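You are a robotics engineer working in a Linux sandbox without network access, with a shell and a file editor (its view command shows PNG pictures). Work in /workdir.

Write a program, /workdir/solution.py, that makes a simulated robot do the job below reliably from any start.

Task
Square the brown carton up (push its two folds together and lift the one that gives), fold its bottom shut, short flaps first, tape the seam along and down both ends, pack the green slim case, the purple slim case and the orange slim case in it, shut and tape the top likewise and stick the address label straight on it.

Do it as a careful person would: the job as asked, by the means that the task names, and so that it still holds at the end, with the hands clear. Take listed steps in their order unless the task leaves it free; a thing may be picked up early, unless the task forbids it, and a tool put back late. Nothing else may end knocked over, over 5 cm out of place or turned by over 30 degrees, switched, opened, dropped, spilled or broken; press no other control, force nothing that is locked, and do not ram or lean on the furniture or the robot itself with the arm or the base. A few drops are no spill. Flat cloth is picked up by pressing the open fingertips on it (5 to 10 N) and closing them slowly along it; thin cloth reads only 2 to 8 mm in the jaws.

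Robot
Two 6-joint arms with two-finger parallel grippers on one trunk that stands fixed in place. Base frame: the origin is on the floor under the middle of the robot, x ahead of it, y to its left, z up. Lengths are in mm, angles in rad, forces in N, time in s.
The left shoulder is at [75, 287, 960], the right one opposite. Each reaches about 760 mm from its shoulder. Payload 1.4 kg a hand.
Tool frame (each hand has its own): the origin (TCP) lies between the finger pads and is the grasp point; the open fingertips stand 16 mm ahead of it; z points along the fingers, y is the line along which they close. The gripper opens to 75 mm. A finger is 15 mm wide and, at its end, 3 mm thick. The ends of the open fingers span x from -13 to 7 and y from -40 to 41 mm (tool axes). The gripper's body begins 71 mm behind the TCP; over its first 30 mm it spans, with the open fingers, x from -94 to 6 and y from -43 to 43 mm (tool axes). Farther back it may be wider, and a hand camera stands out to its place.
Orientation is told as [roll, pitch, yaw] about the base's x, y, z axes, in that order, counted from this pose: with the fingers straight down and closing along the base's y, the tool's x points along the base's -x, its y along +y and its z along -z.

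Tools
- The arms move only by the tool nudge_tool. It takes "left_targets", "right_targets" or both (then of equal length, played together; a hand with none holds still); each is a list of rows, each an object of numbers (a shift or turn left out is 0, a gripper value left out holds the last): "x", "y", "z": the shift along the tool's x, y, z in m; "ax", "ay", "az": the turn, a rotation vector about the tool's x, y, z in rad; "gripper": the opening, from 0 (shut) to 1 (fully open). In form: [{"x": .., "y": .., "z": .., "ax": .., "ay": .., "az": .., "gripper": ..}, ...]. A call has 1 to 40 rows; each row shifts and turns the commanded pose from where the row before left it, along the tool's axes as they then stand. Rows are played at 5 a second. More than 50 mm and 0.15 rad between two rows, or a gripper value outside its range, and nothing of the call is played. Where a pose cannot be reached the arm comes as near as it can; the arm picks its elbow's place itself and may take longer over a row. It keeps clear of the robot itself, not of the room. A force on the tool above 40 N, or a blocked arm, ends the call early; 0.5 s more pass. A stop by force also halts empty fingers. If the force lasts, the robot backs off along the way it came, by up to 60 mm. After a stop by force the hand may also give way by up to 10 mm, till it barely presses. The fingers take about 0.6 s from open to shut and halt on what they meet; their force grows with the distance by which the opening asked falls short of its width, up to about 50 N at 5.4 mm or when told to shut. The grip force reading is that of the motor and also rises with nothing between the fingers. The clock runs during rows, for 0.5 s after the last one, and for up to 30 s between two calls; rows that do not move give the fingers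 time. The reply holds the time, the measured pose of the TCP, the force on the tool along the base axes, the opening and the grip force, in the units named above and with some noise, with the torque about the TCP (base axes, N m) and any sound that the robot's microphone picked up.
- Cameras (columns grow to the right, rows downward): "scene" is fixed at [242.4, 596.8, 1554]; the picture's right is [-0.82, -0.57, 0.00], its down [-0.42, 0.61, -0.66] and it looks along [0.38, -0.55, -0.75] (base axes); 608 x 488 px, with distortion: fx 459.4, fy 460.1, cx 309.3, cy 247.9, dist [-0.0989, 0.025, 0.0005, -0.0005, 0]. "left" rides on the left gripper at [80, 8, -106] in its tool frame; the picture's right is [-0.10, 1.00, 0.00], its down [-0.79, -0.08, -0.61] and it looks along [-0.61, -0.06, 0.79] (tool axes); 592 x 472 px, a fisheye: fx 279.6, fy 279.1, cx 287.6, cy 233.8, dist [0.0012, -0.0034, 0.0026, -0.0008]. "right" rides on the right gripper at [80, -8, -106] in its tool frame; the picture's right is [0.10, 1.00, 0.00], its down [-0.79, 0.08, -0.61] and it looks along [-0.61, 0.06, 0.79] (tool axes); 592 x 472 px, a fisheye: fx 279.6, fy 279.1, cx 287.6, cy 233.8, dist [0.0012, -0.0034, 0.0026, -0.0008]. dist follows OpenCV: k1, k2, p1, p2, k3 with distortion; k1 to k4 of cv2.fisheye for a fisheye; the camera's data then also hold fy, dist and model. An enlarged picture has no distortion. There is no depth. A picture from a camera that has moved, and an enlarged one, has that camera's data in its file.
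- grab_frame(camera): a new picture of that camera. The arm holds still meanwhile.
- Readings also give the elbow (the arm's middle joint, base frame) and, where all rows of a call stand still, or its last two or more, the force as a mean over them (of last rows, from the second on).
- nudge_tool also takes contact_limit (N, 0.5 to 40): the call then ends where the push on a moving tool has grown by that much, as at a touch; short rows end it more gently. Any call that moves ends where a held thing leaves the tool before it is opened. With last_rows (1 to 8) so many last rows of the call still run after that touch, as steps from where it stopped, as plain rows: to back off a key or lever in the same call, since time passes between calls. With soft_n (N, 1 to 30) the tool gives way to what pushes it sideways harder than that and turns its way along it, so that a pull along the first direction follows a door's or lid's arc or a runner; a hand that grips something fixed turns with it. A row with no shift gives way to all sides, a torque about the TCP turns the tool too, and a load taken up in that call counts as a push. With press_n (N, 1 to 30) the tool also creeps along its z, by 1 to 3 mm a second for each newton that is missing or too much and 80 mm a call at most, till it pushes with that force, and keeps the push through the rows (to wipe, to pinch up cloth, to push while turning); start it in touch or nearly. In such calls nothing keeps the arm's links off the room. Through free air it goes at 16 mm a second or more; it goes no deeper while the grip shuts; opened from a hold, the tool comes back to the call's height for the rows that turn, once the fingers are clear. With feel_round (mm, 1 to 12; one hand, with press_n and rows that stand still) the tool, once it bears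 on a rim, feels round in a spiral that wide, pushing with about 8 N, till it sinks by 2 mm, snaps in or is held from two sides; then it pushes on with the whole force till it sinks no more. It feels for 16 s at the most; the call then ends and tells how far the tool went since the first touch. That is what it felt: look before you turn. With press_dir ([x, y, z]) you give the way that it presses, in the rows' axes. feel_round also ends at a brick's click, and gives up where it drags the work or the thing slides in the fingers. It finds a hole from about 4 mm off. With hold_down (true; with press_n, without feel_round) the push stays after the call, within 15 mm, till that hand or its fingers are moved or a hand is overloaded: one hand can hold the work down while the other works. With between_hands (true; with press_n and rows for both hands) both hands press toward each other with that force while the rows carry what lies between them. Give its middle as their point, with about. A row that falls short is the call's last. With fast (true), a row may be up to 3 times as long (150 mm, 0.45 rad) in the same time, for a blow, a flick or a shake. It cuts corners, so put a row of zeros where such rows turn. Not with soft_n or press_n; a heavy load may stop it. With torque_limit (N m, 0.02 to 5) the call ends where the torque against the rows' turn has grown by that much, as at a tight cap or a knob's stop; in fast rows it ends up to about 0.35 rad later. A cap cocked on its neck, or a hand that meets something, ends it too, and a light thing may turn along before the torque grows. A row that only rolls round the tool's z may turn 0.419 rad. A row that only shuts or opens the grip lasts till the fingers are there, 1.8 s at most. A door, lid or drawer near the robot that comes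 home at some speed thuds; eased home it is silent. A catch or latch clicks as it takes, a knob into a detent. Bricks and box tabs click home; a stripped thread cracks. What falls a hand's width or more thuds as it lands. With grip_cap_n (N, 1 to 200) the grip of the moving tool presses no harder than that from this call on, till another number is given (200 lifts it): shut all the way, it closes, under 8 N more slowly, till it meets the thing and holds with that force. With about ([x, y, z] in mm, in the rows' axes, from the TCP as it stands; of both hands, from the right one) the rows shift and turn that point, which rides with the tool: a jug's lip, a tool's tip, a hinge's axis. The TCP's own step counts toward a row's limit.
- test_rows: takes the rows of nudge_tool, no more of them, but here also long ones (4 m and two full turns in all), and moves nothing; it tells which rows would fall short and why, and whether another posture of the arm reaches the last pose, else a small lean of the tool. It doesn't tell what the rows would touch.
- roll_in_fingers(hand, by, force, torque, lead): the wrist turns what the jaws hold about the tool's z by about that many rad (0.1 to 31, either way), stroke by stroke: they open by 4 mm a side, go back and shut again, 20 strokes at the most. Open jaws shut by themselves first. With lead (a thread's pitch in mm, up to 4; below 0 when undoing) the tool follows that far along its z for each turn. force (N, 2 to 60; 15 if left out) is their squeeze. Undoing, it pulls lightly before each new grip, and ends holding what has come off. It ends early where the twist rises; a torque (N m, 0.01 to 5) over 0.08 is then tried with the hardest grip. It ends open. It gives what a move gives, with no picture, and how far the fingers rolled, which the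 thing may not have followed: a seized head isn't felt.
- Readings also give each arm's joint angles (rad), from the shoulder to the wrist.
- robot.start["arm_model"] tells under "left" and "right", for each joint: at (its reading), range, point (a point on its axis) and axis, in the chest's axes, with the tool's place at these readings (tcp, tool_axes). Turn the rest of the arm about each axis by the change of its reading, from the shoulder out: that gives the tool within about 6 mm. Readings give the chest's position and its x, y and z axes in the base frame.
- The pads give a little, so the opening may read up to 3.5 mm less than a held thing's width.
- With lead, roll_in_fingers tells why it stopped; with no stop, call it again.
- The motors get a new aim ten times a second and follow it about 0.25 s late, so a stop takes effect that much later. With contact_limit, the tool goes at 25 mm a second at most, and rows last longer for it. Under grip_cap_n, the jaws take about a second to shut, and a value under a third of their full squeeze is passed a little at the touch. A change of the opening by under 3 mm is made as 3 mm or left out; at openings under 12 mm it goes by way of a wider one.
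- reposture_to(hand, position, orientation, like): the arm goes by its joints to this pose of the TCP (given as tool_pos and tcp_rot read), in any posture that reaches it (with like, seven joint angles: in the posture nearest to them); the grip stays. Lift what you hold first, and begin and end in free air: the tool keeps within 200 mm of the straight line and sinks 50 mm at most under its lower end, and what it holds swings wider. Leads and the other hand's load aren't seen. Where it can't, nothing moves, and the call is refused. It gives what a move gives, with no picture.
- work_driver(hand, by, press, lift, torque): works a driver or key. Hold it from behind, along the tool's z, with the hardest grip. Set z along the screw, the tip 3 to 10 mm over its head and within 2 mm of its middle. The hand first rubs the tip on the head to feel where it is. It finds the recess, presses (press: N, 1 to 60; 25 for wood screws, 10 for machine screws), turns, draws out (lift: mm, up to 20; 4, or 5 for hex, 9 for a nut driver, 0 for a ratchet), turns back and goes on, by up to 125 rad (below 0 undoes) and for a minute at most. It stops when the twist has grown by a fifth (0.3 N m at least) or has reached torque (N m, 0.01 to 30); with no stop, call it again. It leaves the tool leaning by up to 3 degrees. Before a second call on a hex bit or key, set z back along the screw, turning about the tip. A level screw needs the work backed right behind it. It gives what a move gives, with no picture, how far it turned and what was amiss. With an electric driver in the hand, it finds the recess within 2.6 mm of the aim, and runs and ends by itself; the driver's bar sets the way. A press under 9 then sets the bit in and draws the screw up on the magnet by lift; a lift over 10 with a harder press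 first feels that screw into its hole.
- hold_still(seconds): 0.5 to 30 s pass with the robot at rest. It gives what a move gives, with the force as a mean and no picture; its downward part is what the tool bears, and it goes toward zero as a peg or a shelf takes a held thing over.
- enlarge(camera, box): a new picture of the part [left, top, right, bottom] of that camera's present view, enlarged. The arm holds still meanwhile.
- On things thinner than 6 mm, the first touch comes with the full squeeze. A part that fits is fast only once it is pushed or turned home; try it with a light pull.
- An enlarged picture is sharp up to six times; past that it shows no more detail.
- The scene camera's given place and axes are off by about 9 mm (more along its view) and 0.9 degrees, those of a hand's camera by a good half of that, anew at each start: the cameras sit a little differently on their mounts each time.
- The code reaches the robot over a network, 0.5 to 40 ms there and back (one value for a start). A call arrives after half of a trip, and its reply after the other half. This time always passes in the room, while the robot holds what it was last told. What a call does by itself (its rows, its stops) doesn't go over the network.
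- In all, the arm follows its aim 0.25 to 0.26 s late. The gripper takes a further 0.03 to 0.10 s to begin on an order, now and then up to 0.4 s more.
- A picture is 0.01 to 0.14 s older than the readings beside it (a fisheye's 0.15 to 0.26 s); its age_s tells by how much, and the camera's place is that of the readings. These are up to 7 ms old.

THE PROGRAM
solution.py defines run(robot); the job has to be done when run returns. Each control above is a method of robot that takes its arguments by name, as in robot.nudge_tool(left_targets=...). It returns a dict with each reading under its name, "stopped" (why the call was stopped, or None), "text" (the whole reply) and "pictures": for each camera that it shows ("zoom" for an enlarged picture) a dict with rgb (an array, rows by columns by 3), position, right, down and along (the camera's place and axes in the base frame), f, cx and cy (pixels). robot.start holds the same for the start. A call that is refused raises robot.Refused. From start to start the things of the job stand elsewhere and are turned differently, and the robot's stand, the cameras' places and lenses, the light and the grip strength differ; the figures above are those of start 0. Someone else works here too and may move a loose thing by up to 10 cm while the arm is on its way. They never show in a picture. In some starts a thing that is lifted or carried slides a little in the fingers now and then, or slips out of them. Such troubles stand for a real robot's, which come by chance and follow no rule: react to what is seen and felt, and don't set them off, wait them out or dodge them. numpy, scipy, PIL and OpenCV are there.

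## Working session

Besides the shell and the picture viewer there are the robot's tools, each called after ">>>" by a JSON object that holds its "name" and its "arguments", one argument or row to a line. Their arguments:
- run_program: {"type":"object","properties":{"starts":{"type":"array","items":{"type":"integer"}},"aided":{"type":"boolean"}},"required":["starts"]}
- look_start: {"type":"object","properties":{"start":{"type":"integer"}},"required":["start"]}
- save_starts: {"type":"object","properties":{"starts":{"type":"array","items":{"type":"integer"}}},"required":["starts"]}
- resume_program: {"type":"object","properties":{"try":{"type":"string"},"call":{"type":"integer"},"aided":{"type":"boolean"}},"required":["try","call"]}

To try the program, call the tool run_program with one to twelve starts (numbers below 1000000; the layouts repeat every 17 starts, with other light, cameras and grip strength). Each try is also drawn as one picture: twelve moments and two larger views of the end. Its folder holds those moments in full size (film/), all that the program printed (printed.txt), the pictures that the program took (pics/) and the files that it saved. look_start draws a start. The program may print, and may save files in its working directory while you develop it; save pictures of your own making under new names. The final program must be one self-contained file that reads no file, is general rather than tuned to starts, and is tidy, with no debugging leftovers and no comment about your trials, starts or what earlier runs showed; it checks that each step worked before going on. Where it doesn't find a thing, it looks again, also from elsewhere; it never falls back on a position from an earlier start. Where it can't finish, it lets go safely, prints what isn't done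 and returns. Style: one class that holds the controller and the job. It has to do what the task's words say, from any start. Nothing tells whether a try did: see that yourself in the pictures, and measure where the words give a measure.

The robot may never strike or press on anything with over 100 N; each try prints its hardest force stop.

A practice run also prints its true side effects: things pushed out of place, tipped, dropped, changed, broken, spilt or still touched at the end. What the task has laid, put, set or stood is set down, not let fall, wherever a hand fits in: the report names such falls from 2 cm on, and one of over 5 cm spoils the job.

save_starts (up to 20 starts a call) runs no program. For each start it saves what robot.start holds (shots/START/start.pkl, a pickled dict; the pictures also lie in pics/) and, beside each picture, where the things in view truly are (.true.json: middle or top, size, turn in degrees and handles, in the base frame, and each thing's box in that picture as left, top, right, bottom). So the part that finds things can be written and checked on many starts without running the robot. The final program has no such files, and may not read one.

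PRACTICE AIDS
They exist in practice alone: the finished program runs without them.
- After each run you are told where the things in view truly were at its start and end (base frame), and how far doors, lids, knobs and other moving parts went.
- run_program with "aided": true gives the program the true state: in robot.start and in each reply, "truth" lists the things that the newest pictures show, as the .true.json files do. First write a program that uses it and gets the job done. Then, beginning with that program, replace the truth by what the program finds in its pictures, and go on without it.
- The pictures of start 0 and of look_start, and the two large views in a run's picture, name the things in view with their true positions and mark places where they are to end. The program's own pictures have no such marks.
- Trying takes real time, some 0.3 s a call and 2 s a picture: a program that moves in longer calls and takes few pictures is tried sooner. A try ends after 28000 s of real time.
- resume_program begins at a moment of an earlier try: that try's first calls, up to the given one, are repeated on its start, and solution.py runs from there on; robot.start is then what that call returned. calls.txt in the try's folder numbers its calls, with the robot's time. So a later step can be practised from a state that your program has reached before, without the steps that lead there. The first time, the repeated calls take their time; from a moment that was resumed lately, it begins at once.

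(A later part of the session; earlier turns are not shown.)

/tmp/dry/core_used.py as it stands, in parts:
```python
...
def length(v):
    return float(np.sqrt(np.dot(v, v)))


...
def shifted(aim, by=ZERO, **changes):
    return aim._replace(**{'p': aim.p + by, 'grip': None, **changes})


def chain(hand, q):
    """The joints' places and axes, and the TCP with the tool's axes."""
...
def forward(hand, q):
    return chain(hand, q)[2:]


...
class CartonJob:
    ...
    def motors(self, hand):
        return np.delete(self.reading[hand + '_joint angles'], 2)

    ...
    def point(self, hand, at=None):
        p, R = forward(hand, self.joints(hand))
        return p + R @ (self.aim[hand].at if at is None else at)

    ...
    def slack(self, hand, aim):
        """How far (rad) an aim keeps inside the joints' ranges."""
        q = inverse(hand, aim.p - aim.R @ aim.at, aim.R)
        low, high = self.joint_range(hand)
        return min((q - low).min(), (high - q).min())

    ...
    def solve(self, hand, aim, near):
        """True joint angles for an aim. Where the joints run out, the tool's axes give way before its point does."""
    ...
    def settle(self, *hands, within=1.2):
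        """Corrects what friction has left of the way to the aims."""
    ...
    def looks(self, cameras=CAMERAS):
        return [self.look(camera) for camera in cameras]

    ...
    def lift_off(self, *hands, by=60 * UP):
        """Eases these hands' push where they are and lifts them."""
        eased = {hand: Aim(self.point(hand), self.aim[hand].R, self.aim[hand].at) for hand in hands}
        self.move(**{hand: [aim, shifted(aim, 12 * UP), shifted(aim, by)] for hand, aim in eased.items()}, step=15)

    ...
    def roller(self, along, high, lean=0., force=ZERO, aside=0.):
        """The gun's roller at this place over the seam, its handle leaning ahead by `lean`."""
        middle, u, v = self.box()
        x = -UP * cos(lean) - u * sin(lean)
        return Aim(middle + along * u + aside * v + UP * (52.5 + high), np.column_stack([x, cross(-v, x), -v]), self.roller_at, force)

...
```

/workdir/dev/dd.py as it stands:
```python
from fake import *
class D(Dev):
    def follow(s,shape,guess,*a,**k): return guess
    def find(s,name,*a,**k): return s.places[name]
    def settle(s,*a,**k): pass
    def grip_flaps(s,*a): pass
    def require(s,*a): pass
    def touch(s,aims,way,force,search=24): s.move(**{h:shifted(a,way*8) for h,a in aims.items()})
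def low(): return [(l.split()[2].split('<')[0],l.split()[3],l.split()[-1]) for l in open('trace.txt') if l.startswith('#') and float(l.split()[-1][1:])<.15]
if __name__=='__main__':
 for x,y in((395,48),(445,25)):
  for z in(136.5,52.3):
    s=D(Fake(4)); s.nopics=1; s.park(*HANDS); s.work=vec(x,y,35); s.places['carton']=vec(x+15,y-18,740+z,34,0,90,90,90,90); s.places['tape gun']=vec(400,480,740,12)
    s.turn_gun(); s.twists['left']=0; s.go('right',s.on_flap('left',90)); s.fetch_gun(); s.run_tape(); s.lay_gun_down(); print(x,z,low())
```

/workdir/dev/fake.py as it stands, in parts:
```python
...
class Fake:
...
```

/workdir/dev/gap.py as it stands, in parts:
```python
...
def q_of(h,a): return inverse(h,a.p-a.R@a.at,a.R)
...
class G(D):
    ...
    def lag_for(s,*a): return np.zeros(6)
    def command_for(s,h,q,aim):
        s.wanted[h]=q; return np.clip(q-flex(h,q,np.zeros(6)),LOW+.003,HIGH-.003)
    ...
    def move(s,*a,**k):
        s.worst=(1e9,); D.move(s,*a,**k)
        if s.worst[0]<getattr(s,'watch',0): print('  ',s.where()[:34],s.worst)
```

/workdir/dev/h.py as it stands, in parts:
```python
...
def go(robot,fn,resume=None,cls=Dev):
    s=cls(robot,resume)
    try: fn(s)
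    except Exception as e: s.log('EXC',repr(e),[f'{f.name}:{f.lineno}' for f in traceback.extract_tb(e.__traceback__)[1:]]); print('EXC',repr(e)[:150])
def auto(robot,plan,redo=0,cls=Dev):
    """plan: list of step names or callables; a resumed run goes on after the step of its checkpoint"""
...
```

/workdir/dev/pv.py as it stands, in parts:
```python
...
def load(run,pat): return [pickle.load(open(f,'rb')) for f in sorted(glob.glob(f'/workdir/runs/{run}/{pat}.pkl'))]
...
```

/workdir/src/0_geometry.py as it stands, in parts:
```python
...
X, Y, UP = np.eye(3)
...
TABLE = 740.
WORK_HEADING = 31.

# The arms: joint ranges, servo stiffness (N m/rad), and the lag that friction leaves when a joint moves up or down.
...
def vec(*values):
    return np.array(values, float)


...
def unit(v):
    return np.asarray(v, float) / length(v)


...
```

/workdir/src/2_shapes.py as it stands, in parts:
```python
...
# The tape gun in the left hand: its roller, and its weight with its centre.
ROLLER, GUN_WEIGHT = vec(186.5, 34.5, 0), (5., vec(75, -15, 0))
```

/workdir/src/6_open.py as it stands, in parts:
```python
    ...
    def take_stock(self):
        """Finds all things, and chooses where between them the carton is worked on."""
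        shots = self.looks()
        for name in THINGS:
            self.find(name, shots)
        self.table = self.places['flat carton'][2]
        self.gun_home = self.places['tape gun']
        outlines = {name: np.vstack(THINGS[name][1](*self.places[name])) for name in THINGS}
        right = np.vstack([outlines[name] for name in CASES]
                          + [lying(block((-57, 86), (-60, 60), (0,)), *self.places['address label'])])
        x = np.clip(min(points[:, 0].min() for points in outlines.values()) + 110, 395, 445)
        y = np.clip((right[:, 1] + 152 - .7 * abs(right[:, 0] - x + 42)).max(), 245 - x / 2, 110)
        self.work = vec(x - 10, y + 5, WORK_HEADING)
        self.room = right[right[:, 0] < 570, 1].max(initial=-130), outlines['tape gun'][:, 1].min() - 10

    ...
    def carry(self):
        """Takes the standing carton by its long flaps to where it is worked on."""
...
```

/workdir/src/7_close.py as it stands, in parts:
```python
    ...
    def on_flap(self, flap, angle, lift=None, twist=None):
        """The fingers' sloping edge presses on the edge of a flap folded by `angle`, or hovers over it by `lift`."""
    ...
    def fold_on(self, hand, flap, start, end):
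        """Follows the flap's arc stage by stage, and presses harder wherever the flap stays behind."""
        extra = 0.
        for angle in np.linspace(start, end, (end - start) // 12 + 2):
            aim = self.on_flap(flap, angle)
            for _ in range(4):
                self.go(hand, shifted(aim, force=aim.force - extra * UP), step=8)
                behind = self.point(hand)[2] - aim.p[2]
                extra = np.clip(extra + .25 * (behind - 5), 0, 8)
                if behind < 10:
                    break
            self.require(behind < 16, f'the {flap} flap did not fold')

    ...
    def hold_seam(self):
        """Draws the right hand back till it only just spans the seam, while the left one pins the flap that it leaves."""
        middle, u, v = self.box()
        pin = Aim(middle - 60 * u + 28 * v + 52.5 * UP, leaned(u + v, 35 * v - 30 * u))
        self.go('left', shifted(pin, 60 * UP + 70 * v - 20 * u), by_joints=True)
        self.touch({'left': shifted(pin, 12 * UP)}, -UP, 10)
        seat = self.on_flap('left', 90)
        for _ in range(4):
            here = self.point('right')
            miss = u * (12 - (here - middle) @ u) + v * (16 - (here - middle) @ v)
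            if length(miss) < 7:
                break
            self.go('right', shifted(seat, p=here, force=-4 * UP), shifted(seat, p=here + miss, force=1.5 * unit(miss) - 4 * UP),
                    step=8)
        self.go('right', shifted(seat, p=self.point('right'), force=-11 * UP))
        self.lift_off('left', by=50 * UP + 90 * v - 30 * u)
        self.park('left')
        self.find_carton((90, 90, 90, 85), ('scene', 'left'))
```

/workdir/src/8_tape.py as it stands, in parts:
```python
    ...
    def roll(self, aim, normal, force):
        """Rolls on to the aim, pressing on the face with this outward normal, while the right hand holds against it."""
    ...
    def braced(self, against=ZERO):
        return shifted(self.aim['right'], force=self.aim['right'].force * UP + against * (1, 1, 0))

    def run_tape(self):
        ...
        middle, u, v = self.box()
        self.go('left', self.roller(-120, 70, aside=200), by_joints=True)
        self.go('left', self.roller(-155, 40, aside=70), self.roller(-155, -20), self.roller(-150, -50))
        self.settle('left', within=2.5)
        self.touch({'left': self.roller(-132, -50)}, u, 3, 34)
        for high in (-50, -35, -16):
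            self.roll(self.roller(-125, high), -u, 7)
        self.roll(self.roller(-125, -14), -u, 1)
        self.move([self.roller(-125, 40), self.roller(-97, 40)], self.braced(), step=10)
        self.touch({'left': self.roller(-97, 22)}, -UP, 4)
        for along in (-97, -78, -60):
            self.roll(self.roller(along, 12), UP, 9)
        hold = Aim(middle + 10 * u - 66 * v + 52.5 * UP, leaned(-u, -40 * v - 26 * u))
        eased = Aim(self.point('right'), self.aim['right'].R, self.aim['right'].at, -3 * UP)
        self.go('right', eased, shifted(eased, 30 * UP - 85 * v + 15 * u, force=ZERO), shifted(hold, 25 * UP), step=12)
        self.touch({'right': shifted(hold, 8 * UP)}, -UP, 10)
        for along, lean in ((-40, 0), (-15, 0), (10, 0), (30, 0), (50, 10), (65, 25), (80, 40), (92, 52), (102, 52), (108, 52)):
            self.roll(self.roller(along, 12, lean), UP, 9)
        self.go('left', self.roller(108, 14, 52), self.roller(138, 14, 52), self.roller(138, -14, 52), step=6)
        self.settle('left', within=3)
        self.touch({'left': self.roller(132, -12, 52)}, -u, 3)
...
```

```bash
cd /workdir && tail -5 runs/077_start4/calls.txt | cut -c1-300; cat > /tmp/t1.py <<'EOF'
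from gap import *
def seg(a,b,c,d):
    t=np.linspace(0,1,60)[:,None]; A=a+t*(b-a); B=c+t*(d-c); return np.linalg.norm(A[:,None]-B[None],axis=2).min()
for run,ck,path in(('077_start4',281,lambda s:[s.roller(-120,70,aside=200),s.roller(-155,40,aside=70),s.roller(-155,20,aside=47),s.roller(-155,0,aside=23),s.roller(-155,-20),s.roller(-150,-50),s.roller(-125,-50)]),('073_start4',242,lambda s:[s.roller(-150,70,aside=90),s.roller(-155,40,aside=45),s.roller(-160,10),s.roller(-150,-50)])):
    s=Dev(Fake(4),(run,ck)); d=pickle.load(open(f'/workdir/runs/{run}/ck{ck}.pk','rb')); s.reading=d['reading']; m,u,v=s.box(); B=np.c_[u,v,UP]
    P,_,p,R=chain('right',s.sent['right']); print(run,'right cmd',[I((x-m-52.5*UP)@B) for x in list(P[1:5])+[p]])
    P2,_,p2,_=chain('right',s.motors('right')); print('right meas',[I((x-m-52.5*UP)@B) for x in list(P2[1:5])+[p2]])
    for a in path(s):
        q=s.command_for('left',s.solve('left',a,s.wanted['left']),a); Q,_,t,T=chain('left',q)
        print(I((t-m-52.5*UP)@B),[round(seg(t,Q[4],P[i],P[i+1])) for i in(1,2,3)],[round(seg(t,t,P[i],P[i+1])) for i in(1,2,3)],round(seg(t,Q[4],P[4],p)))
EOF
dev/py /tmp/t1.py
```

```text
280 447.5 s grab_frame
281 447.5 s grab_frame
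282 452.4 s nudge_tool
283 454.9 s nudge_tool
284 455.7 s reposture_to
077_start4 right cmd ['[-452,-98,33]', '[-256,-97,211]', '[-6,-97,177]', '[-5,-97,103]', '[-4,9,-32]']
right meas ['[-452,-98,33]', '[-261,-97,216]', '[-9,-96,207]', '[-2,-96,133]', '[8,31,17]']
[-164,207,308] [332, 323, 367] [332, 323, 367] 399
[-192,68,277] [189, 181, 268] [189, 181, 268] 304
[-192,44,258] [163, 152, 247] [163, 152, 247] 281
[-191,20,239] [137, 123, 228] [137, 123, 228] 258
[-191,-3,220] [115, 96, 212] [115, 96, 212] 238
[-186,-3,190] [119, 95, 203] [119, 95, 203] 221
[-160,3,199] [139, 100, 185] [139, 100, 185] 208
073_start4 right cmd ['[-474,-80,33]', '[-243,-89,161]', '[9,-100,158]', '[5,-100,84]', '[-2,9,-50]']
right meas ['[-474,-79,33]', '[-251,-82,176]', '[-1,-85,205]', '[2,-85,131]', '[6,43,17]']
[-186,99,319] [252, 248, 322] [252, 248, 322] 363
[-189,43,279] [185, 179, 273] [185, 179, 273] 310
[-195,-2,251] [134, 127, 245] [134, 127, 245] 278
[-185,-3,190] [108, 94, 220] [108, 94, 220] 238
```

```bash
cd /workdir && cat > /tmp/t1.py <<'EOF'
from gap import *
def seg(t,c,d):
    k=np.clip((t-c)@(d-c)/((d-c)@(d-c)),0,1); return length(c+k*(d-c)-t)
s=Dev(Fake(4)); s.nopics=1
def cmd(h,a):
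    q=q_of(h,a); return q+s.lag_for(h,q,a)*1.15
def sl(h,a):
    q=cmd(h,a); q0=q_of(h,a); return min((q-LOW).min(),(HIGH-q).min(),(q0-LOW).min()-.04,(HIGH-q0).min()-.04)
print('x y psi | sep | far near right left | nearwall top farwall | camx')
for x in(400,450):
 for y in(20,50,80):
  for psi in(20,25,30):
    o=[]
    for z in(876,792):
        s.load['left']=0,ZERO
        s.places['carton']=vec(x-15,y+15,z,psi,0,90,90,0,0); r=[]
        for f,h in(('far','left'),('near','left'),('right','right'),('left','right')):
            g=lambda tw:min(.15,*(s.slack(h,s.on_flap(f,a,twist=tw)) for a,*_ in FOLDS[f])); s.twists[f]=max((0,-4,4,-8,8,-12,-16),key=g); r.append('%d/%d'%(g(s.twists[f])*100,s.twists[f]))
        s.places['carton']=vec(x,y,z,psi,0,90,90,0,0); m,u,v=s.box(); s.load['left']=GUN_WEIGHT
        seat=s.on_flap('left',90); seat=shifted(seat,p=m+12*u+20*v+52.5*UP); P=chain('right',cmd('right',seat))[0]
        near=[s.roller(-155,-20),s.roller(-150,-50),s.roller(-125,-50,0,7*u),s.roller(-125,-16,0,7*u),s.roller(-125,40)]
        top=[s.roller(a,12,l,-9*UP) for a,l in((-97,0),(-60,0),(30,0),(65,25),(92,52),(108,52))]
        far=[s.roller(138,14,52),s.roller(138,-14,52)]+[s.roller(125,h,l,-7*u) for h,l in((-12,52),(-65,52),(-65,30))]+[s.roller(160,-55,40),s.roller(175,30,5)]
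        sep=min(seg(forward('left',cmd('left',a))[0],P[i],P[i+1]) for a in near+top[:2] for i in(1,2,3))
        o.append('%3d | %-27s| %s'%(sep,' '.join(r),' '.join('%3d'%(100*min(sl('left',a) for a in g)) for g in(near,top,far))))
    print(x,y,psi,' || '.join(o))
EOF
dev/py /tmp/t1.py
```

```text
x y psi | sep | far near right left | nearwall top farwall | camx
400 20 20 140 | 15/0 15/0 15/0 15/4        |  39  33  22 || 131 | 15/0 15/0 15/0 15/4        |  17  33  22
400 20 25 125 | 15/0 15/0 15/0 15/0        |  43  39  28 || 120 | 15/0 15/0 15/0 15/0        |  22  39  28
400 20 30 109 | 15/0 15/0 15/-4 15/0       |  48  45  34 || 110 | 15/0 15/0 15/0 15/0        |  24  42  34
400 50 20 144 | 15/4 15/0 15/4 15/8        |  33  27  17 || 139 | 15/4 15/0 15/4 15/8        |   8  27  17
400 50 25 136 | 15/0 15/0 15/0 15/4        |  36  33  22 || 127 | 15/0 15/0 15/0 15/4        |  13  32  22
400 50 30 119 | 15/0 15/0 15/0 15/0        |  40  39  28 || 116 | 15/0 15/0 15/0 15/0        |  18  34  28
400 80 20 147 | 15/8 15/4 15/4 11/8        |  28  22  11 || 147 | 15/8 15/0 15/4 15/8        |   1  22  11
400 80 25 139 | 15/4 15/0 15/0 15/4        |  30  27  17 || 134 | 15/4 15/0 15/0 15/4        |   4  27  17
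400 80 30 130 | 15/0 15/0 15/0 15/0        |  34  33  22 || 122 | 15/0 15/0 15/0 15/0        |   9  28  22
450 20 20 133 | 15/4 15/8 15/0 15/4        |  48  -8 -24 || 130 | 15/4 15/0 15/0 15/4        |  18  30 -24
450 20 25 119 | 15/0 15/4 15/0 15/0        |  51  35 -24 || 113 | 15/0 15/0 15/0 15/0        |  20  38  24
450 20 30 104 | 15/0 15/0 15/-8 15/-4      |  56  45  32 ||  97 | 15/0 15/0 15/0 15/0        |  23  45  34
450 50 20 135 | 15/8 15/8 15/0 10/0        |  41  -4 -24 || 138 | 15/8 15/0 15/0 15/4        |  17  27 -24
450 50 25 128 | 15/4 15/4 15/0 11/0        |  44  33 -24 || 122 | 15/4 15/0 15/0 15/0        |  19  33  23
450 50 30 118 | 15/0 15/0 15/-4 15/-4      |  48  39  28 || 105 | 15/0 15/0 15/0 15/0        |  21  39  28
450 80 20 132 | 15/8 14/8 15/0 -9/-8       |  36  -7 -24 || 144 | 15/8 15/0 15/0 14/4        |  13  22 -24
450 80 25 128 | 15/4 15/4 15/0 0/-8        |  38  28 -24 || 129 | 15/4 15/0 15/0 15/0        |  15  28  17
450 80 30 122 | 15/0 15/0 15/0 4/-8        |  41  34  23 || 113 | 15/0 15/0 15/0 15/-4       |  19  34  23
```

```bash
cd /workdir && python3 - <<'EOF'
p='src/7_close.py'; t=open(p).read()
old=t[t.index("        for _ in range(4):\n            here = self.point('right')"):t.index("        self.go('right', shifted(seat, p=self.point('right'), force=-11")]
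t=t.replace(old,"""        for pull in (2, 3, 4.5, 6):
            here = self.point('right')
            miss = u * (12 - (here - middle) @ u) + v * (16 - (here - middle) @ v)
            if length(miss) < 7:
                break
            self.go('right', shifted(seat, p=here, force=-2 * UP), shifted(seat, p=here + miss, force=pull * unit(miss) - UP), step=8)
""")
open(p,'w').write(t)
p='src/6_open.py'; t=open(p).read()
old=t[t.index("        x = np.clip(min(points"):t.index("        self.room =")]
t=t.replace(old,"""        x = np.clip(min(points[:, 0].min() for points in outlines.values()) + 100, 385, 440)
        y = np.clip((right[:, 1] + 157 - .7 * abs(right[:, 0] - x + 32)).max(), 65, 110)
        self.work = vec(x, y, 23 + .09 * (x - 385))
""")
open(p,'w').write(t)
p='src/0_geometry.py'; t=open(p).read()
t=t.replace("WORK_HEADING = 31.\n","")
open(p,'w').write(t)
EOF
cat > solution.py <<'EOF'
import sys; sys.path.insert(0,'/workdir/dev')
from h import *
def see(s): s.looks()
def cy(s): s.work=vec(385,65,23); s.carry()
def run(robot): auto(robot,['calibrate','take_stock','drag_flat','square','stand_up',cy,'turn_gun','shut_flaps','fetch_gun',inhand,'run_tape',inhand,'lay_gun_down',see])
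EOF
```

```text
(no output)
```

>>> {"name": "resume_program", "arguments": {
  "try": "070_start4",
  "call": 124,
  "aided": true
}}

```text
start 4: the program ran to its end; ended at 479 s after 178 calls; force stops 0; side effects: parcel front bottom is still touched; parcel gun is still touched; parcel back bottom is still touched; picture: runs/078_start4/film.png
truly, at the start (base frame, mm): brown carton middle [435.0, 235.0, 742.0], turned -90.0 degrees; green slim case middle [317.0, -175.0, 759.0], turned -90.0 degrees; brown carton inside top [390.0, 235.0, 828.0], turned -90.0 degrees; purple slim case middle [401.0, -175.0, 759.0], turned -90.0 degrees; orange slim case middle [485.0, -175.0, 759.0], turned -90.0 degrees; address label middle [605.0, -180.0, 815.0], turned -90.0 degrees; brown carton right bottom flap middle [345.0, 40.0, 745.0], turned to -0.0 degrees (shut 90.0, open 0.0); brown carton back bottom flap middle [341.0, 65.0, 752.0], turned to 0.0 degrees (shut 90.0, open 0.0); brown carton back wall middle [435.0, 65.0, 752.0], turned to 178.0 degrees (shut 90.0, open 0.0); brown carton front bottom flap middle [341.0, 235.0, 742.0], turned to 0.0 degrees (shut 90.0, open 0.0); brown carton left bottom flap middle [345.0, 260.0, 749.0], turned to 0.0 degrees (shut 90.0, open 0.0); brown carton back top flap middle [529.0, 65.0, 752.0], turned to 0.0 degrees (shut 90.0, open 0.0); brown carton left wall middle [435.0, 260.0, 749.0], turned to 2.0 degrees (shut 90.0, open 0.0); label feeder middle [631.0, -180.0, 777.0], turned -90.0 degrees; brown carton front top flap middle [529.0, 235.0, 742.0], turned to 0.0 degrees (shut 90.0, open 0.0); brown carton left top flap middle [525.0, 260.0, 749.0], turned to 0.0 degrees (shut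 90.0, open 0.0)
truly, at the end (base frame, mm): brown carton middle [379.0, 112.0, 876.0], turned -159.0 degrees; green slim case middle [317.0, -175.0, 759.0], turned -90.0 degrees; brown carton inside top [410.0, 31.0, 921.0], turned -159.0 degrees; orange slim case middle [485.0, -175.0, 759.0], turned -90.0 degrees; address label middle [605.0, -180.0, 815.0], turned -90.0 degrees; brown carton front bottom flap middle [395.0, 71.0, 927.0], turned to 90.1 degrees (shut 90.0, open 0.0); brown carton back bottom flap middle [429.0, -9.0, 931.0], turned to 83.8 degrees (shut 90.0, open 0.0); brown carton left bottom flap middle [476.0, 56.0, 923.0], turned to 89.8 degrees (shut 90.0, open 0.0); red tape gun middle [252.0, -14.0, 1026.0], turned 144.0 degrees; brown carton right bottom flap middle [347.0, 7.0, 923.0], turned to 89.8 degrees (shut 90.0, open 0.0); brown carton left wall middle [516.0, 72.0, 876.0], turned to 90.7 degrees (shut 90.0, open 0.0); brown carton back wall middle [444.0, -49.0, 876.0], turned to 89.3 degrees (shut 90.0, open 0.0); brown carton right wall middle [307.0, -9.0, 876.0], turned to 90.7 degrees (shut 90.0, open 0.0); brown carton front top flap middle [379.0, 113.0, 783.0], turned to -0.8 degrees (shut 90.0, open 0.0); brown carton left top flap middle [516.0, 72.0, 786.0], turned to 0.0 degrees (shut 90.0, open 0.0); brown carton right top flap middle [308.0, -8.0, 786.0], turned to 1.2 degrees (shut 90.0, open 0.0)
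truly, parts that move: brown carton right bottom flap turns from 90 (shut) to 0 (open) degrees: -0 at the start, -0.2 to 124 on the way, 89.8 at the end; brown carton back bottom flap turns from 90 (shut) to 0 (open) degrees: 0 at the start, -0.1 to 90.3 on the way, 83.8 at the end; brown carton back wall turns from 90 (shut) to 0 (open) degrees: 178 at the start, 88.8 to 178 on the way, 89.3 at the end; brown carton front bottom flap turns from 90 (shut) to 0 (open) degrees: 0 at the start, -1.4 to 90.3 on the way, 90.1 at the end; brown carton left bottom flap turns from 90 (shut) to 0 (open) degrees: 0 at the start, 0 to 121.2 on the way, 89.8 at the end; brown carton back top flap turns from 90 (shut) to 0 (open) degrees: 0 at the start, -1.1 to 7.8 on the way, 1.2 at the end; brown carton left wall turns from 90 (shut) to 0 (open) degrees: 2 at the start, 2 to 91.2 on the way, 90.7 at the end; brown carton front top flap turns from 90 (shut) to 0 (open) degrees: 0 at the start, -3.8 to 2.9 on the way, -0.8 at the end
EXC RuntimeError('the roller lost the carton')
```

```bash
cd /workdir && dev/L; dev/T 078_start4 170 500 | cut -c1-150 | grep -v "spot\|take_gun\|slide_gun\|let_gun\|come_to\| roll [lr] \|fold\|park\|CK"
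```

```text
--- 078_start4
resumed ('070_start4', 124) 0.42
CK 148 cy TRUE [390,60,876,21] B l1 r0 f1 b0 sq88 T l0 r1 f1 b0 t266
CK 170 turn_gun TRUE [390,60,876,21] B l1 r0 f1 b0 sq88 T l0 r1 f1 b0 t294
CK 270 shut_flaps TRUE [411,31,876,22] B l90 r90 f90 b84 sq91 T l0 r1 f-1 b1 t436
CK 282 fetch_gun TRUE [411,31,876,22] B l90 r90 f90 b84 sq91 T l0 r1 f-1 b1 t451
gun centre [42,-16,-8] (45,-16,0) handle ['[-51,2,-8]'] (-46,0,0) w 21.8
CK 284 inhand TRUE [411,31,876,22] B l90 r90 f90 b84 sq91 T l0 r1 f-1 b1 t451
EXC RuntimeError('the roller lost the carton') ['main:90', 'run_tape:1210', '_ro:100', 'roll:1188', 'require:503']
    far 110 tw 4 TRUE [379,55,876,20] B l120 r0 f0 b0 sq88 T l0 r1 f1 b1
#191 shut_flaps l p[333,84,1051] e[-1,1,2] r[-1,1,0] F[1,0,-1] g0 m0.48
follow standing [385,56,874,20,0,62,0,-1,3] q0.97 l0.016 TRUE [388,56,876,19] B l73 r0 f0 b0 sq88 T l0 r1 f1 b1
    near 105 tw 0 TRUE [395,62,876,22] B l101 r122 f0 b0 sq91 T l0 r1 f2 b-0
follow standing [392,60,874,21,0,105,125,-2,0] q0.98 l0.028 TRUE [395,62,876,22] B l101 r122 f0 b0 sq91 T l0 r1 f2 b-0
    right 44 tw 0 TRUE [396,60,876,22] B l105 r124 f0 b49 sq91 T l0 r1 f1 b1
#224 shut_flaps l p[342,72,1027] e[-2,2,-3] r[0,0,1] F[1,0,1] g0 m-0.05
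follow standing [394,51,874,23,0,85,85,-2,48] q0.94 l0.008 TRUE [400,50,876,22] B l88 r88 f-1 b58 sq90 T l0 r1 f-0 b8
    right 88 tw 0 TRUE [404,46,876,23] B l90 r93 f-1 b90 sq91 T l0 r1 f3 b0
#234 shut_flaps r p[349,7,1031] e[1,1,-3] r[-1,0,0] F[0,-1,1] g0 m0.37
follow standing [403,44,874,23,0,86,88,-3,48] q0.94 l0.020 TRUE [406,45,876,23] B l88 r86 f-1 b48 sq91 T l0 r1 f1 b1
    left 90 tw 4 TRUE [412,30,876,22] B l90 r90 f90 b81 sq90 T l0 r1 f-4 b1
follow standing [406,32,874,24,0,90,90,90,85] q0.92 l0.006 TRUE [412,30,876,22] B l90 r90 f90 b81 sq90 T l0 r1 f-4 b1
#257 hold_seam l p[294,90,984] e[2,1,-2] r[0,1,0] F[-2,1,2] g0 m0.68
#258 touch l p[337,35,933] e[-3,1,-2] r[0,1,0] F[1,0,-1] g0 m0.73
#259 touch l p[336,35,928] e[-3,1,-1] r[0,1,-1] F[2,-1,-1] g0 m0.72
#260 touch l p[339,33,928] e[-1,-1,3] r[-1,0,-1] F[2,-1,-2] g0 m0.71
#261 touch l p[341,29,927] e[2,-5,8] r[-1,0,0] F[1,0,-2] g0 m0.70
#262 touch l p[337,31,929] e[-2,-3,1] r[0,1,-1] F[2,-1,-11] g0 m0.72
#263 hold_seam r p[404,63,935] e[-6,11,7] r[3,1,1] F[2,-4,-1] g0 m0.36
#264 hold_seam r p[406,61,941] e[-5,9,6] r[2,1,1] F[2,-5,-1] g0 m0.34
#265 hold_seam r p[409,57,946] e[-1,5,5] r[1,1,0] F[2,-5,-2] g0 m0.31
#266 hold_seam r p[406,61,927] e[-3,4,-19] r[-2,1,1] F[0,-3,-6] g0 m0.29
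#267 lift_off l p[273,105,984] e[1,1,5] r[-1,0,0] F[2,-1,-2] g0 m0.61
follow standing [408,30,874,24,0,90,90,90,85] q0.93 l0.006 TRUE [411,31,876,22] B l90 r90 f90 b84 sq91 T l0 r1 f-1 b1
#282 fetch_gun l p[387,378,892] e[0,-2,0] r[0,1,0] F[0,1,0] g22 m0.50
== gun centre [42,-16,-8] (45,-16,0) handle ['[-51,2,-8]'] (-46,0,0) w 21.8
#285 run_tape l p[214,161,1004] e[-2,-2,8] r[0,-1,-1] F[3,-3,-4] g22 m0.29
#286 run_tape l p[265,-38,883] e[-5,-6,7] r[-1,1,0] F[2,-2,-3] g22 m0.40
#291 touch l p[291,-23,881] e[0,-1,5] r[-1,0,0] F[2,-3,-3] g22 m0.41
#292 touch l p[295,-23,883] e[0,-2,6] r[-1,0,0] F[2,-3,-3] g22 m0.41
#293 touch l p[296,-22,880] e[-4,-3,3] r[-1,1,-1] F[2,-2,-2] g22 m0.42
#294 touch l p[293,-24,884] e[-2,-4,8] r[-2,1,0] F[6,-3,-4] g22 m0.41
  #295>> heard: rip
    roll [-131,-3,-42] [8,-7,-6] [13,28,1] ['rip']
    roll [-130,-3,-31] [7,-3,-3] [13,28,1] []
  #297>> heard: rip
    roll [-129,-2,-17] [6,0,0] [13,28,1] ['rip']
    roll [-121,-3,-5] [1,-2,-2] [11,29,1] []
#299 run_tape l p[323,-16,976] e[4,-6,10] r[-2,-1,0] F[0,1,0] g22 m0.75
#299 run_tape r p[406,61,928] e[-3,5,-19] r[-3,1,0] F[0,-3,-7] g0 m0.29
#300 touch l p[321,-15,954] e[2,-5,10] r[-1,0,0] F[0,0,-1] g22 m0.67
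#301 touch l p[310,-6,944] e[-9,4,-10] r[1,3,0] F[1,0,-4] g22 m0.70
  #302>> heard: snap
    roll [-127,53,-50] [1,1,-2] [12,29,1] ['snap']
== EXC RuntimeError('the roller lost the carton') ['main:90', 'run_tape:1210', '_ro:100', 'roll:1188', 'require:503']
```

```bash
cd /workdir && ls runs | tail -3 && cat runs/063_start4/solution.py && cat dev/s5.py && sed 's/  */ /g' runs/063_start4/log.txt | cut -c1-200 | head -70; dev/F 078 9 10 11
```

```text
076_start4
077_start4
078_start4
import sys; sys.path.insert(0,'/workdir/dev')
from job import *
def run(robot):
    b=start(robot,4,('062_start4',151)); b.quiet=True; h='left'
    assert 15<b.r['left_grip_width']<26
    c,u,v=boxpose(b); B=np.c_[u,v,UP]; psi=np.arctan2(u[1],u[0]); top=c+UP*52.5
    def say(tag,pic=False):
        b.log(b.n,tag,(b.point(h)-top)@B,'F',b.extra(h)@B,heard(b.last))
        if pic: b.pic('right',tag)
    def at(x,z,l,F=Z3): return roller(top+u*x+UP*z,psi,l,F)
    def brace(f): return b.aim['right'].but(F=b.aim['right'].F*UP+u*f)
    def gl(tag,x,z,l,n,N,pic=False): glide(b,h,at(x,z,l),n,N,step=8,turn=.06,right=brace(N*(n@u)*.6)); say(tag,pic)
    b.move('touch',left=at(-120,-50,0,2*u),step=6); say('touch')
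    for z,N in((-50,4),(-50,5),(-50,6),(-50,7),(-35,7),(-16,7),(-14,1)): gl('wall',-122,z,0,-u,N)
    b.move('corner',left=[at(-120,38,0),at(-92,38,0)],right=brace(0),step=10); say('corner',True); b.zoom(b.point(h)-u*15,100,'over')
    b.move('down',left=at(-92,12,0,-UP*4),step=6); say('down')
    for x in(-92,-65,-40): gl('top',x,12,0,UP,9)
    b.zoom(b.point(h)-u*15,100,'top'); see(b,'top',cams=())
    a=b.aim['right']; RR=leaned(-u,-v*40-u*15)
    b.move('off',right=[Aim(b.point('right'),a.R,a.at,-3*UP),a.but(UP*40-v*30,F=Z3),Aim(top+u*10-v*66+UP*30,RR,TIP),Aim(top+u*10-v*66,RR,TIP,-UP*12)],step=12); say('side',True); see(b,'side')
    if robot: c,u,v=boxpose(b); B=np.c_[u,v,UP]; psi=np.arctan2(u[1],u[0]); top=c+UP*52.5
    for x,l in((-20,0),(5,0),(30,0),(50,10),(65,25),(80,40),(95,52)): gl('top',x,12,l,UP,9,x in(30,95))
    gl('top',102,12,52,UP,3)
    b.move('edge',left=at(138,14,52),step=5); say('edge'); b.move('edge',left=at(138,-14,52),step=5); say('edge',True)
    b.move('touch',left=at(122,-14,52,-2*u),step=5); say('touch')
    for z in(-15,-30,-50): gl('far',122,z,52,u,7,z==-50)
    for l in(45,38,30): gl('lean',122,-50,l,u,5)
    b.move('away',left=at(160,-55,30),right=brace(0)); say('away',True); b.move('away',left=at(175,30,5)); say('away')
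    b.move('away',left=[roller(top+UP*60,psi,0),roller(top-u*100+v*200+UP*50,psi,0)]); b.zoom(top,170,'all'); see(b,'all',cams=())
if __name__=='__main__': run(None)
import sys; sys.path.insert(0,'/workdir/dev')
from job import *
def run(robot):
    b=start(robot,4,('063_start4',178)); b.quiet=True; h='left'
    assert 15<b.r['left_grip_width']<26
    c,u,v=boxpose(b); B=np.c_[u,v,UP]; psi=np.arctan2(u[1],u[0]); top=c+UP*52.5
    RO=ROLLER+V(11,-5*np.sign(gunR(psi,0)[:,1]@u),0); b.aim[h]=b.aim[h].but(b.aim[h].R@(RO-ROLLER),at=RO)
    def say(tag,pic=False):
        b.log(b.n,tag,(b.point(h)-top)@B,'F',b.extra(h)@B,heard(b.last))
        if pic: b.pic('right',tag)
    def at(x,z,l,F=Z3): return roller(top+u*x+UP*z,psi,l,F).but(at=RO)
    def brace(f): return b.aim['right'].but(F=b.aim['right'].F*UP+u*f)
    def gl(tag,x,z,l,n,N,pic=False): glide(b,h,at(x,z,l),n,N,step=8,turn=.06,right=brace(N*(n@u)*.6)); say(tag,pic); return heard(b.last)
    b.zoom(top,170,'before')
    for x in(88,94,100,105):
        if gl('top',x,12,52,UP,9) and x>90: break
    p=(b.point(h)-top)@B; b.move('edge',left=[at(p[0],14,52),at(135,14,52),at(135,-14,52)],step=6); say('edge'); b.settle(h,n=1,tol=3); say('edge')
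    b.move('touch',left=at(120,-12,52,-2*u),step=5); say('touch')
    for z in(-12,-12,-22,-32,-42,-52,-62,-72): gl('far',122,z,52,u,7)
    for l in(45,38,30):
        if gl('lean',122,-65,l,u,5): break
    b.move('away',left=at(160,-55,40),right=brace(0)); say('away'); b.pic('left'); b.move('away',left=at(175,30,5)); say('away'); b.pic('left')
    b.move('away',left=[at(0,60,0),roller(top-u*100+v*200+UP*50,psi,0)]); b.zoom(top,170,'all'); see(b,'all',cams=())
    b.move('again',left=[at(-20,60,0),at(-20,20,0)]); b.move('down',left=at(-20,12,0,-UP*4),step=6); say('down')
    for x in(-20,10,40): gl('again',x,12,0,UP,9)
    for z in(40,70,100,130,160): b.move('up',left=at(40,z,0)); say('up')
    b.move('away',left=roller(top-u*100+v*200+UP*120,psi,0)); say('away'); b.zoom(top,170,'all')
    b.move('off',right=b.aim['right'].but(UP*90-v*30,F=Z3))
    b.move('look',right=Aim(top-u*135-v*50+UP*60,leaned(-u,-v*15))); b.pic('right')
if __name__=='__main__': run(None)
152 touch [-117.8 -2.4 -45.9] F [ 1.9 -0.4 -0.6] []
153 wall [-115.7 -2.4 -46.1] F [ 3.9 -0.6 -1. ] ['rip']
154 wall [-114.7 -2.5 -46. ] F [ 5.1 -0.9 -1.5] []
155 wall [-113.5 -2.4 -46.5] F [ 6. -0.9 -1.8] []
156 wall [-112.5 -2.7 -47.3] F [ 6.8 0.2 -1.1] []
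157 wall [-112. 1.6 -37.5] F [ 6.8 0.5 -0.5] []
158 wall [-112. 2.5 -18.6] F [ 7. -0.2 -0.6] ['rip']
159 wall [-115.3 -0.8 -13.4] F [ 1.4 -0.2 -0.7] []
160 corner [-88.1 -6.3 44.4] F [-0.5 2. 0.6] []
#161 T 
#162 T 
163 down [-89.7 -5.2 19.9] F [ 0. 0.3 -4.5] ['rip']
164 top [-90.2 -4.3 17.9] F [-0.7 4.6 -6. ] []
165 top [-77.1 1.4 16.5] F [ 0.7 2.8 -10.1] ['rip']
166 top [-46.3 0.2 16.9] F [ 1.3 1.8 -9.9] ['rip']
#167 T 
top t254 [383.8 -22.5 876. ] psi 15 l 90 r 90 f 90 b 90 sq 90 tilt 90
168 side [-36.8 -3.2 16.8] F [-0. 4.9 -7.4] ['rip, rip']
#169 T 
#170 T 
side t260 [384. -23.5 876. ] psi 15 l 90 r 90 f 90 b 90 sq 90 tilt 90
171 top [-23.1 0.9 16. ] F [ 0.3 3.5 -9.4] ['rip']
172 top [ 3.2 1.9 16.1] F [ 0.6 1.8 -9.9] ['rip']
173 top [29.1 0.2 16.2] F [ 0.6 1.5 -9.2] ['rip']
#174 T 
175 top [49.9 1.6 15. ] F [ 0.5 0.8 -9.1] ['rip']
176 top [57.8 2.2 12.8] F [ 0.8 0.6 -8.8] []
177 top [75.7 2. 9.5] F [ 1. 0.5 -8.4] ['rip']
178 top [93.6 2.8 6.9] F [ 1. -0. -8.6] ['rip']
#179 T 
180 top [103.7 0.4 9.3] F [ 0.6 -0.3 -3.5] []
181 edge [134.4 -2.5 25.4] F [ 0. 0.5 -1.8] []
182 edge [134.1 -2.3 -0.1] F [-0. 0.4 -2.2] []
#183 T 
184 touch [129.9 -8. -20.5] F [-2.3 1.8 1.1] []
185 far [126.9 -5.8 -8.3] F [-6.7 3. -0. ] []
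186 far [125.9 -2.3 -22.1] F [-7.2 3.1 -1.4] []
187 far [125.4 -2. -40.7] F [-7.3 3. -2.9] []
#188 T 
189 lean [126.6 7.5 -69. ] F [-5. 1.2 0.9] []
190 lean [127.9 6.8 -57.1] F [-5.3 -0.8 1.9] ['snap']
191 lean [131.2 -0.1 -48.6] F [-5.3 -0.9 1.4] []
192 away [159.3 -1. -45.7] F [ 0.1 -0.3 -1.7] []
#193 T 
194 away [181.8 -4. 35.1] F [-0.5 1.1 -0. ] []
#196 T 
all t294 [384. -23.5 876. ] psi 15 l 90 r 90 f 90 b 90 sq 90 tilt 90
```

View /workdir/dev/a.png

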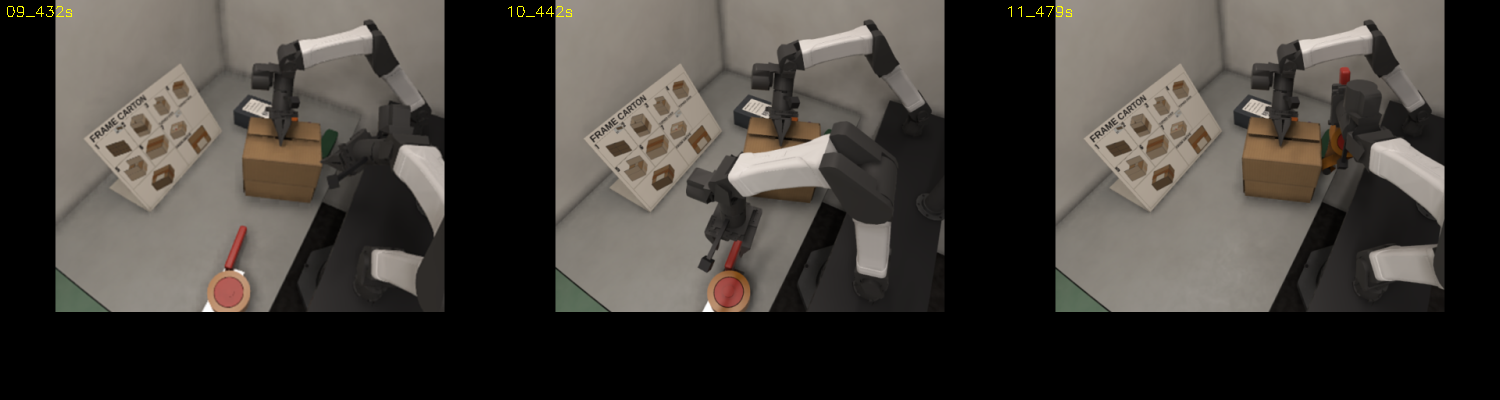

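```bash
cd /workdir && python3 - <<'EOF'
p='src/7_close.py'; t=open(p).read()
old=t[t.index("        seat = self.on_flap('left', 90)"):t.index("        self.lift_off('left', by=")]
t=t.replace(old,"""        seat = shifted(self.aim['right'], p=self.point('right'), force=-3 * UP)
        goal = middle + 12 * u + 20 * v + UP * (seat.p[2] - middle[2])
        self.go('right', seat, shifted(seat, p=goal, force=2.5 * unit(goal - seat.p) - 3 * UP), step=8)
        self.go('right', shifted(seat, p=np.r_[self.point('right')[:2], goal[2]], force=-11 * UP))
""")
open(p,'w').write(t)
p='src/2_shapes.py'; t=open(p).read()
t=t.replace("(5., vec(75, -15, 0))","(3.7, vec(75, -15, 0))")
open(p,'w').write(t)
p='src/8_tape.py'; t=open(p).read()
old=t[t.index("        self.move([self.roller(-125, 40)"):t.index("        hold = Aim(")]
t=t.replace(old,"""        self.move([self.roller(-125, 40), self.roller(-88, 40), self.roller(-88, 22)], self.braced(), step=10)
        self.settle('left', within=3)
        self.go('left', self.roller(-88, 6), step=6)
        for along, force in ((-88, 4), (-88, 9), (-74, 9), (-60, 9)):
            self.roll(self.roller(along, 12), UP, force)
""")
open(p,'w').write(t)
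EOF
sed -i 's/s.load\[.left.\]\[0\]>4/s.load["left"][0]>3/' dev/gap.py
```

```text
(no output)
```

>>> {"name": "resume_program", "arguments": {
  "try": "078_start4",
  "call": 170,
  "aided": true
}}

```text
start 4: the program ran to its end; ended at 512 s after 153 calls; force stops 0; side effects: parcel gun is still touched; picture: runs/079_start4/film.png
truly, at the start (base frame, mm): brown carton middle [435.0, 235.0, 742.0], turned -90.0 degrees; green slim case middle [317.0, -175.0, 759.0], turned -90.0 degrees; brown carton inside top [390.0, 235.0, 828.0], turned -90.0 degrees; purple slim case middle [401.0, -175.0, 759.0], turned -90.0 degrees; orange slim case middle [485.0, -175.0, 759.0], turned -90.0 degrees; address label middle [605.0, -180.0, 815.0], turned -90.0 degrees; brown carton right bottom flap middle [345.0, 40.0, 745.0], turned to -0.0 degrees (shut 90.0, open 0.0); brown carton back bottom flap middle [341.0, 65.0, 752.0], turned to 0.0 degrees (shut 90.0, open 0.0); brown carton back wall middle [435.0, 65.0, 752.0], turned to 178.0 degrees (shut 90.0, open 0.0); brown carton front bottom flap middle [341.0, 235.0, 742.0], turned to 0.0 degrees (shut 90.0, open 0.0); brown carton left bottom flap middle [345.0, 260.0, 749.0], turned to 0.0 degrees (shut 90.0, open 0.0); brown carton back top flap middle [529.0, 65.0, 752.0], turned to 0.0 degrees (shut 90.0, open 0.0); brown carton left wall middle [435.0, 260.0, 749.0], turned to 2.0 degrees (shut 90.0, open 0.0); label feeder middle [631.0, -180.0, 777.0], turned -90.0 degrees; brown carton front top flap middle [529.0, 235.0, 742.0], turned to 0.0 degrees (shut 90.0, open 0.0); brown carton left top flap middle [525.0, 260.0, 749.0], turned to 0.0 degrees (shut 90.0,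 open 0.0)
truly, at the end (base frame, mm): brown carton middle [322.0, 101.0, 876.0], turned -152.0 degrees; green slim case middle [315.0, -180.0, 759.0], turned -89.0 degrees; brown carton inside top [363.0, 25.0, 921.0], turned -152.0 degrees; purple slim case middle [401.0, -175.0, 759.0], turned -90.0 degrees; orange slim case middle [485.0, -175.0, 759.0], turned -90.0 degrees; address label middle [605.0, -180.0, 815.0], turned -90.0 degrees; red tape gun middle [576.0, 98.0, 1042.0], turned -163.0 degrees; brown carton back wall middle [404.0, -52.0, 876.0], turned to 90.2 degrees (shut 90.0, open 0.0); brown carton back bottom flap middle [383.0, -14.0, 927.0], turned to 90.2 degrees (shut 90.0, open 0.0); brown carton back top flap middle [403.0, -51.0, 783.0], turned to 1.4 degrees (shut 90.0, open 0.0); brown carton front bottom flap middle [342.0, 63.0, 927.0], turned to 90.2 degrees (shut 90.0, open 0.0); brown carton right bottom flap middle [302.0, -8.0, 923.0], turned to 90.0 degrees (shut 90.0, open 0.0); brown carton left top flap middle [461.0, 77.0, 787.0], turned to 0.0 degrees (shut 90.0, open 0.0); brown carton right wall middle [264.0, -29.0, 876.0], turned to 89.8 degrees (shut 90.0, open 0.0); brown carton front top flap middle [322.0, 100.0, 783.0], turned to 1.0 degrees (shut 90.0, open 0.0); label feeder middle [631.0, -180.0, 777.0], turned -90.0 degrees
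truly, parts that move: brown carton right bottom flap turns from 90 (shut) to 0 (open) degrees: -0 at the start, -0 to 125.3 on the way, 90 at the end; brown carton back bottom flap turns from 90 (shut) to 0 (open) degrees: 0 at the start, -0.4 to 90.3 on the way, 90.2 at the end; brown carton back wall turns from 90 (shut) to 0 (open) degrees: 178 at the start, 45.2 to 178 on the way, 90.2 at the end; brown carton front bottom flap turns from 90 (shut) to 0 (open) degrees: 0 at the start, -1.4 to 90.3 on the way, 90.2 at the end; brown carton left bottom flap turns from 90 (shut) to 0 (open) degrees: 0 at the start, 0 to 120.1 on the way, 90 at the end; brown carton back top flap turns from 90 (shut) to 0 (open) degrees: 0 at the start, -1.4 to 7.9 on the way, 1.4 at the end; brown carton left wall turns from 90 (shut) to 0 (open) degrees: 2 at the start, 2 to 134.8 on the way, 89.8 at the end; brown carton front top flap turns from 90 (shut) to 0 (open) degrees: 0 at the start, -3.5 to 3.2 on the way, 1 at the end
EXC RuntimeError('the roller lost the carton')
```

```bash
cd /workdir && dev/L; dev/T 079_start4 255 500 | cut -c1-150 | grep -v "spot\|take_gun\|slide_gun\|let_gun\|come_to\| roll [lr] \|fold\|park\|CK\|>> heard"
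```

```text
--- 079_start4
resumed ('078_start4', 170) 0.65
CK 264 shut_flaps TRUE [415,32,876,23] B l90 r90 f90 b84 sq90 T l0 r1 f-0 b1 t428
CK 276 fetch_gun TRUE [415,33,876,23] B l90 r90 f90 b84 sq90 T l0 r1 f0 b1 t443
gun centre [42,-15,-6] (45,-16,0) handle ['[-51,2,-7]'] (-46,0,0) w 21.8
CK 278 inhand TRUE [415,33,876,23] B l90 r90 f90 b84 sq90 T l0 r1 f0 b1 t443
EXC RuntimeError('the roller lost the carton') ['main:90', 'run_tape:1218', '_ro:100', 'roll:1184', 'require:503']
#255 touch l p[343,31,928] e[-2,1,-2] r[0,1,-1] F[1,0,0] g0 m0.75
#256 touch l p[344,29,928] e[-1,-2,3] r[-1,0,-1] F[2,-1,-2] g0 m0.73
#257 touch l p[347,26,927] e[2,-5,8] r[-1,0,0] F[1,0,-2] g0 m0.72
#258 touch l p[345,27,928] e[0,-4,1] r[-1,1,-1] F[0,0,-10] g0 m0.74
#259 hold_seam r p[410,61,931] e[-4,7,3] r[0,0,1] F[2,-4,-3] g0 m0.35
#260 hold_seam r p[408,63,928] e[-1,2,0] r[0,0,1] F[0,-1,-11] g0 m0.33
#261 lift_off l p[280,102,985] e[1,1,5] r[-1,0,0] F[2,-1,-2] g0 m0.62
follow standing [412,28,874,24,0,90,90,90,85] q0.94 l0.006 TRUE [415,32,876,23] B l90 r90 f90 b84 sq90 T l0 r1 f-0 b1
#276 fetch_gun l p[386,378,892] e[-1,-2,0] r[-1,1,0] F[0,0,0] g22 m0.50
== gun centre [42,-15,-6] (45,-16,0) handle ['[-51,2,-7]'] (-46,0,0) w 21.8
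#279 run_tape l p[217,160,997] e[-4,-1,0] r[0,1,-1] F[1,-2,-1] g22 m0.34
#280 run_tape l p[268,-31,872] e[-8,3,-4] r[1,2,0] F[2,-3,-2] g22 m0.41
#285 touch l p[298,-23,876] e[2,2,-1] r[0,0,0] F[0,0,0] g22 m0.42
#286 touch l p[299,-22,876] e[-1,0,0] r[0,0,-1] F[1,-1,-1] g22 m0.43
#287 touch l p[298,-22,873] e[-7,-2,-3] r[0,1,-2] F[0,1,1] g22 m0.43
#288 touch l p[297,-23,878] e[-1,0,2] r[0,1,-1] F[4,-1,-2] g22 m0.43
    roll [-131,1,-49] [8,-5,-4] [11,36,1] ['rip']
    roll [-130,3,-43] [6,0,1] [11,36,1] ['rip']
    roll [-128,4,-20] [7,-1,0] [11,36,1] ['rip']
    roll [-120,2,-12] [1,-2,-1] [11,36,1] []
#293 run_tape l p[338,-2,945] e[5,7,-4] r[1,0,0] F[-1,0,1] g22 m0.70
#293 run_tape r p[406,66,929] e[-3,6,1] r[0,0,0] F[0,-1,-11] g0 m0.33
#296 run_tape l p[339,-14,943] e[7,-6,11] r[-2,-1,0] F[-1,1,0] g22 m0.64
    roll [-89,7,10] [0,-1,-4] [10,37,2] []
    roll [-88,1,11] [0,-2,-10] [10,37,2] ['rip']
    roll [-83,-2,10] [1,0,-8] [10,37,2] ['rip']
    roll [-65,-2,10] [1,1,-9] [10,37,1] ['rip']
#301 run_tape r p[449,-25,945] e[1,3,-7] r[0,1,0] F[-1,-2,2] g0 m0.78
#302 touch r p[449,-25,929] e[0,3,-2] r[0,0,0] F[0,-1,1] g0 m0.81
#303 touch r p[450,-23,928] e[1,5,2] r[1,-1,1] F[0,-1,0] g0 m0.81
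#304 touch r p[450,-22,928] e[1,6,8] r[2,-1,1] F[0,-1,-1] g0 m0.81
#305 touch r p[448,-25,930] e[-1,3,1] r[1,0,1] F[0,-1,-10] g0 m0.81
    roll [-42,0,10] [1,1,-9] [10,-64,3] ['rip']
    roll [-14,1,9] [1,1,-9] [10,-64,3] ['rip']
    roll [11,0,9] [1,1,-9] [10,-64,3] ['rip']
    roll [30,2,8] [1,0,-9] [9,-64,2] ['rip']
    roll [54,-1,8] [0,0,-9] [10,-64,3] ['rip']
    roll [62,-1,7] [1,1,-9] [9,-64,3] ['rip']
    roll [79,2,8] [1,0,-9] [9,-64,2] ['rip']
    roll [90,2,8] [1,0,-9] [9,-64,2] []
    roll [99,2,9] [1,0,-9] [9,-64,3] ['rip']
    roll [134,1,-20] [0,-1,-5] [8,-64,3] []
#316 run_tape l p[535,85,919] e[-3,0,6] r[0,0,-1] F[0,0,-1] g22 m0.30
#321 touch l p[532,83,904] e[3,2,-11] r[0,1,1] F[0,0,2] g22 m0.31
#322 touch l p[527,85,908] e[-5,3,-7] r[0,1,-1] F[-2,-2,1] g22 m0.31
    roll [69,8,2] [0,1,3] [21,-83,-13] ['rip']
== EXC RuntimeError('the roller lost the carton') ['main:90', 'run_tape:1218', '_ro:100', 'roll:1184', 'require:503']
```

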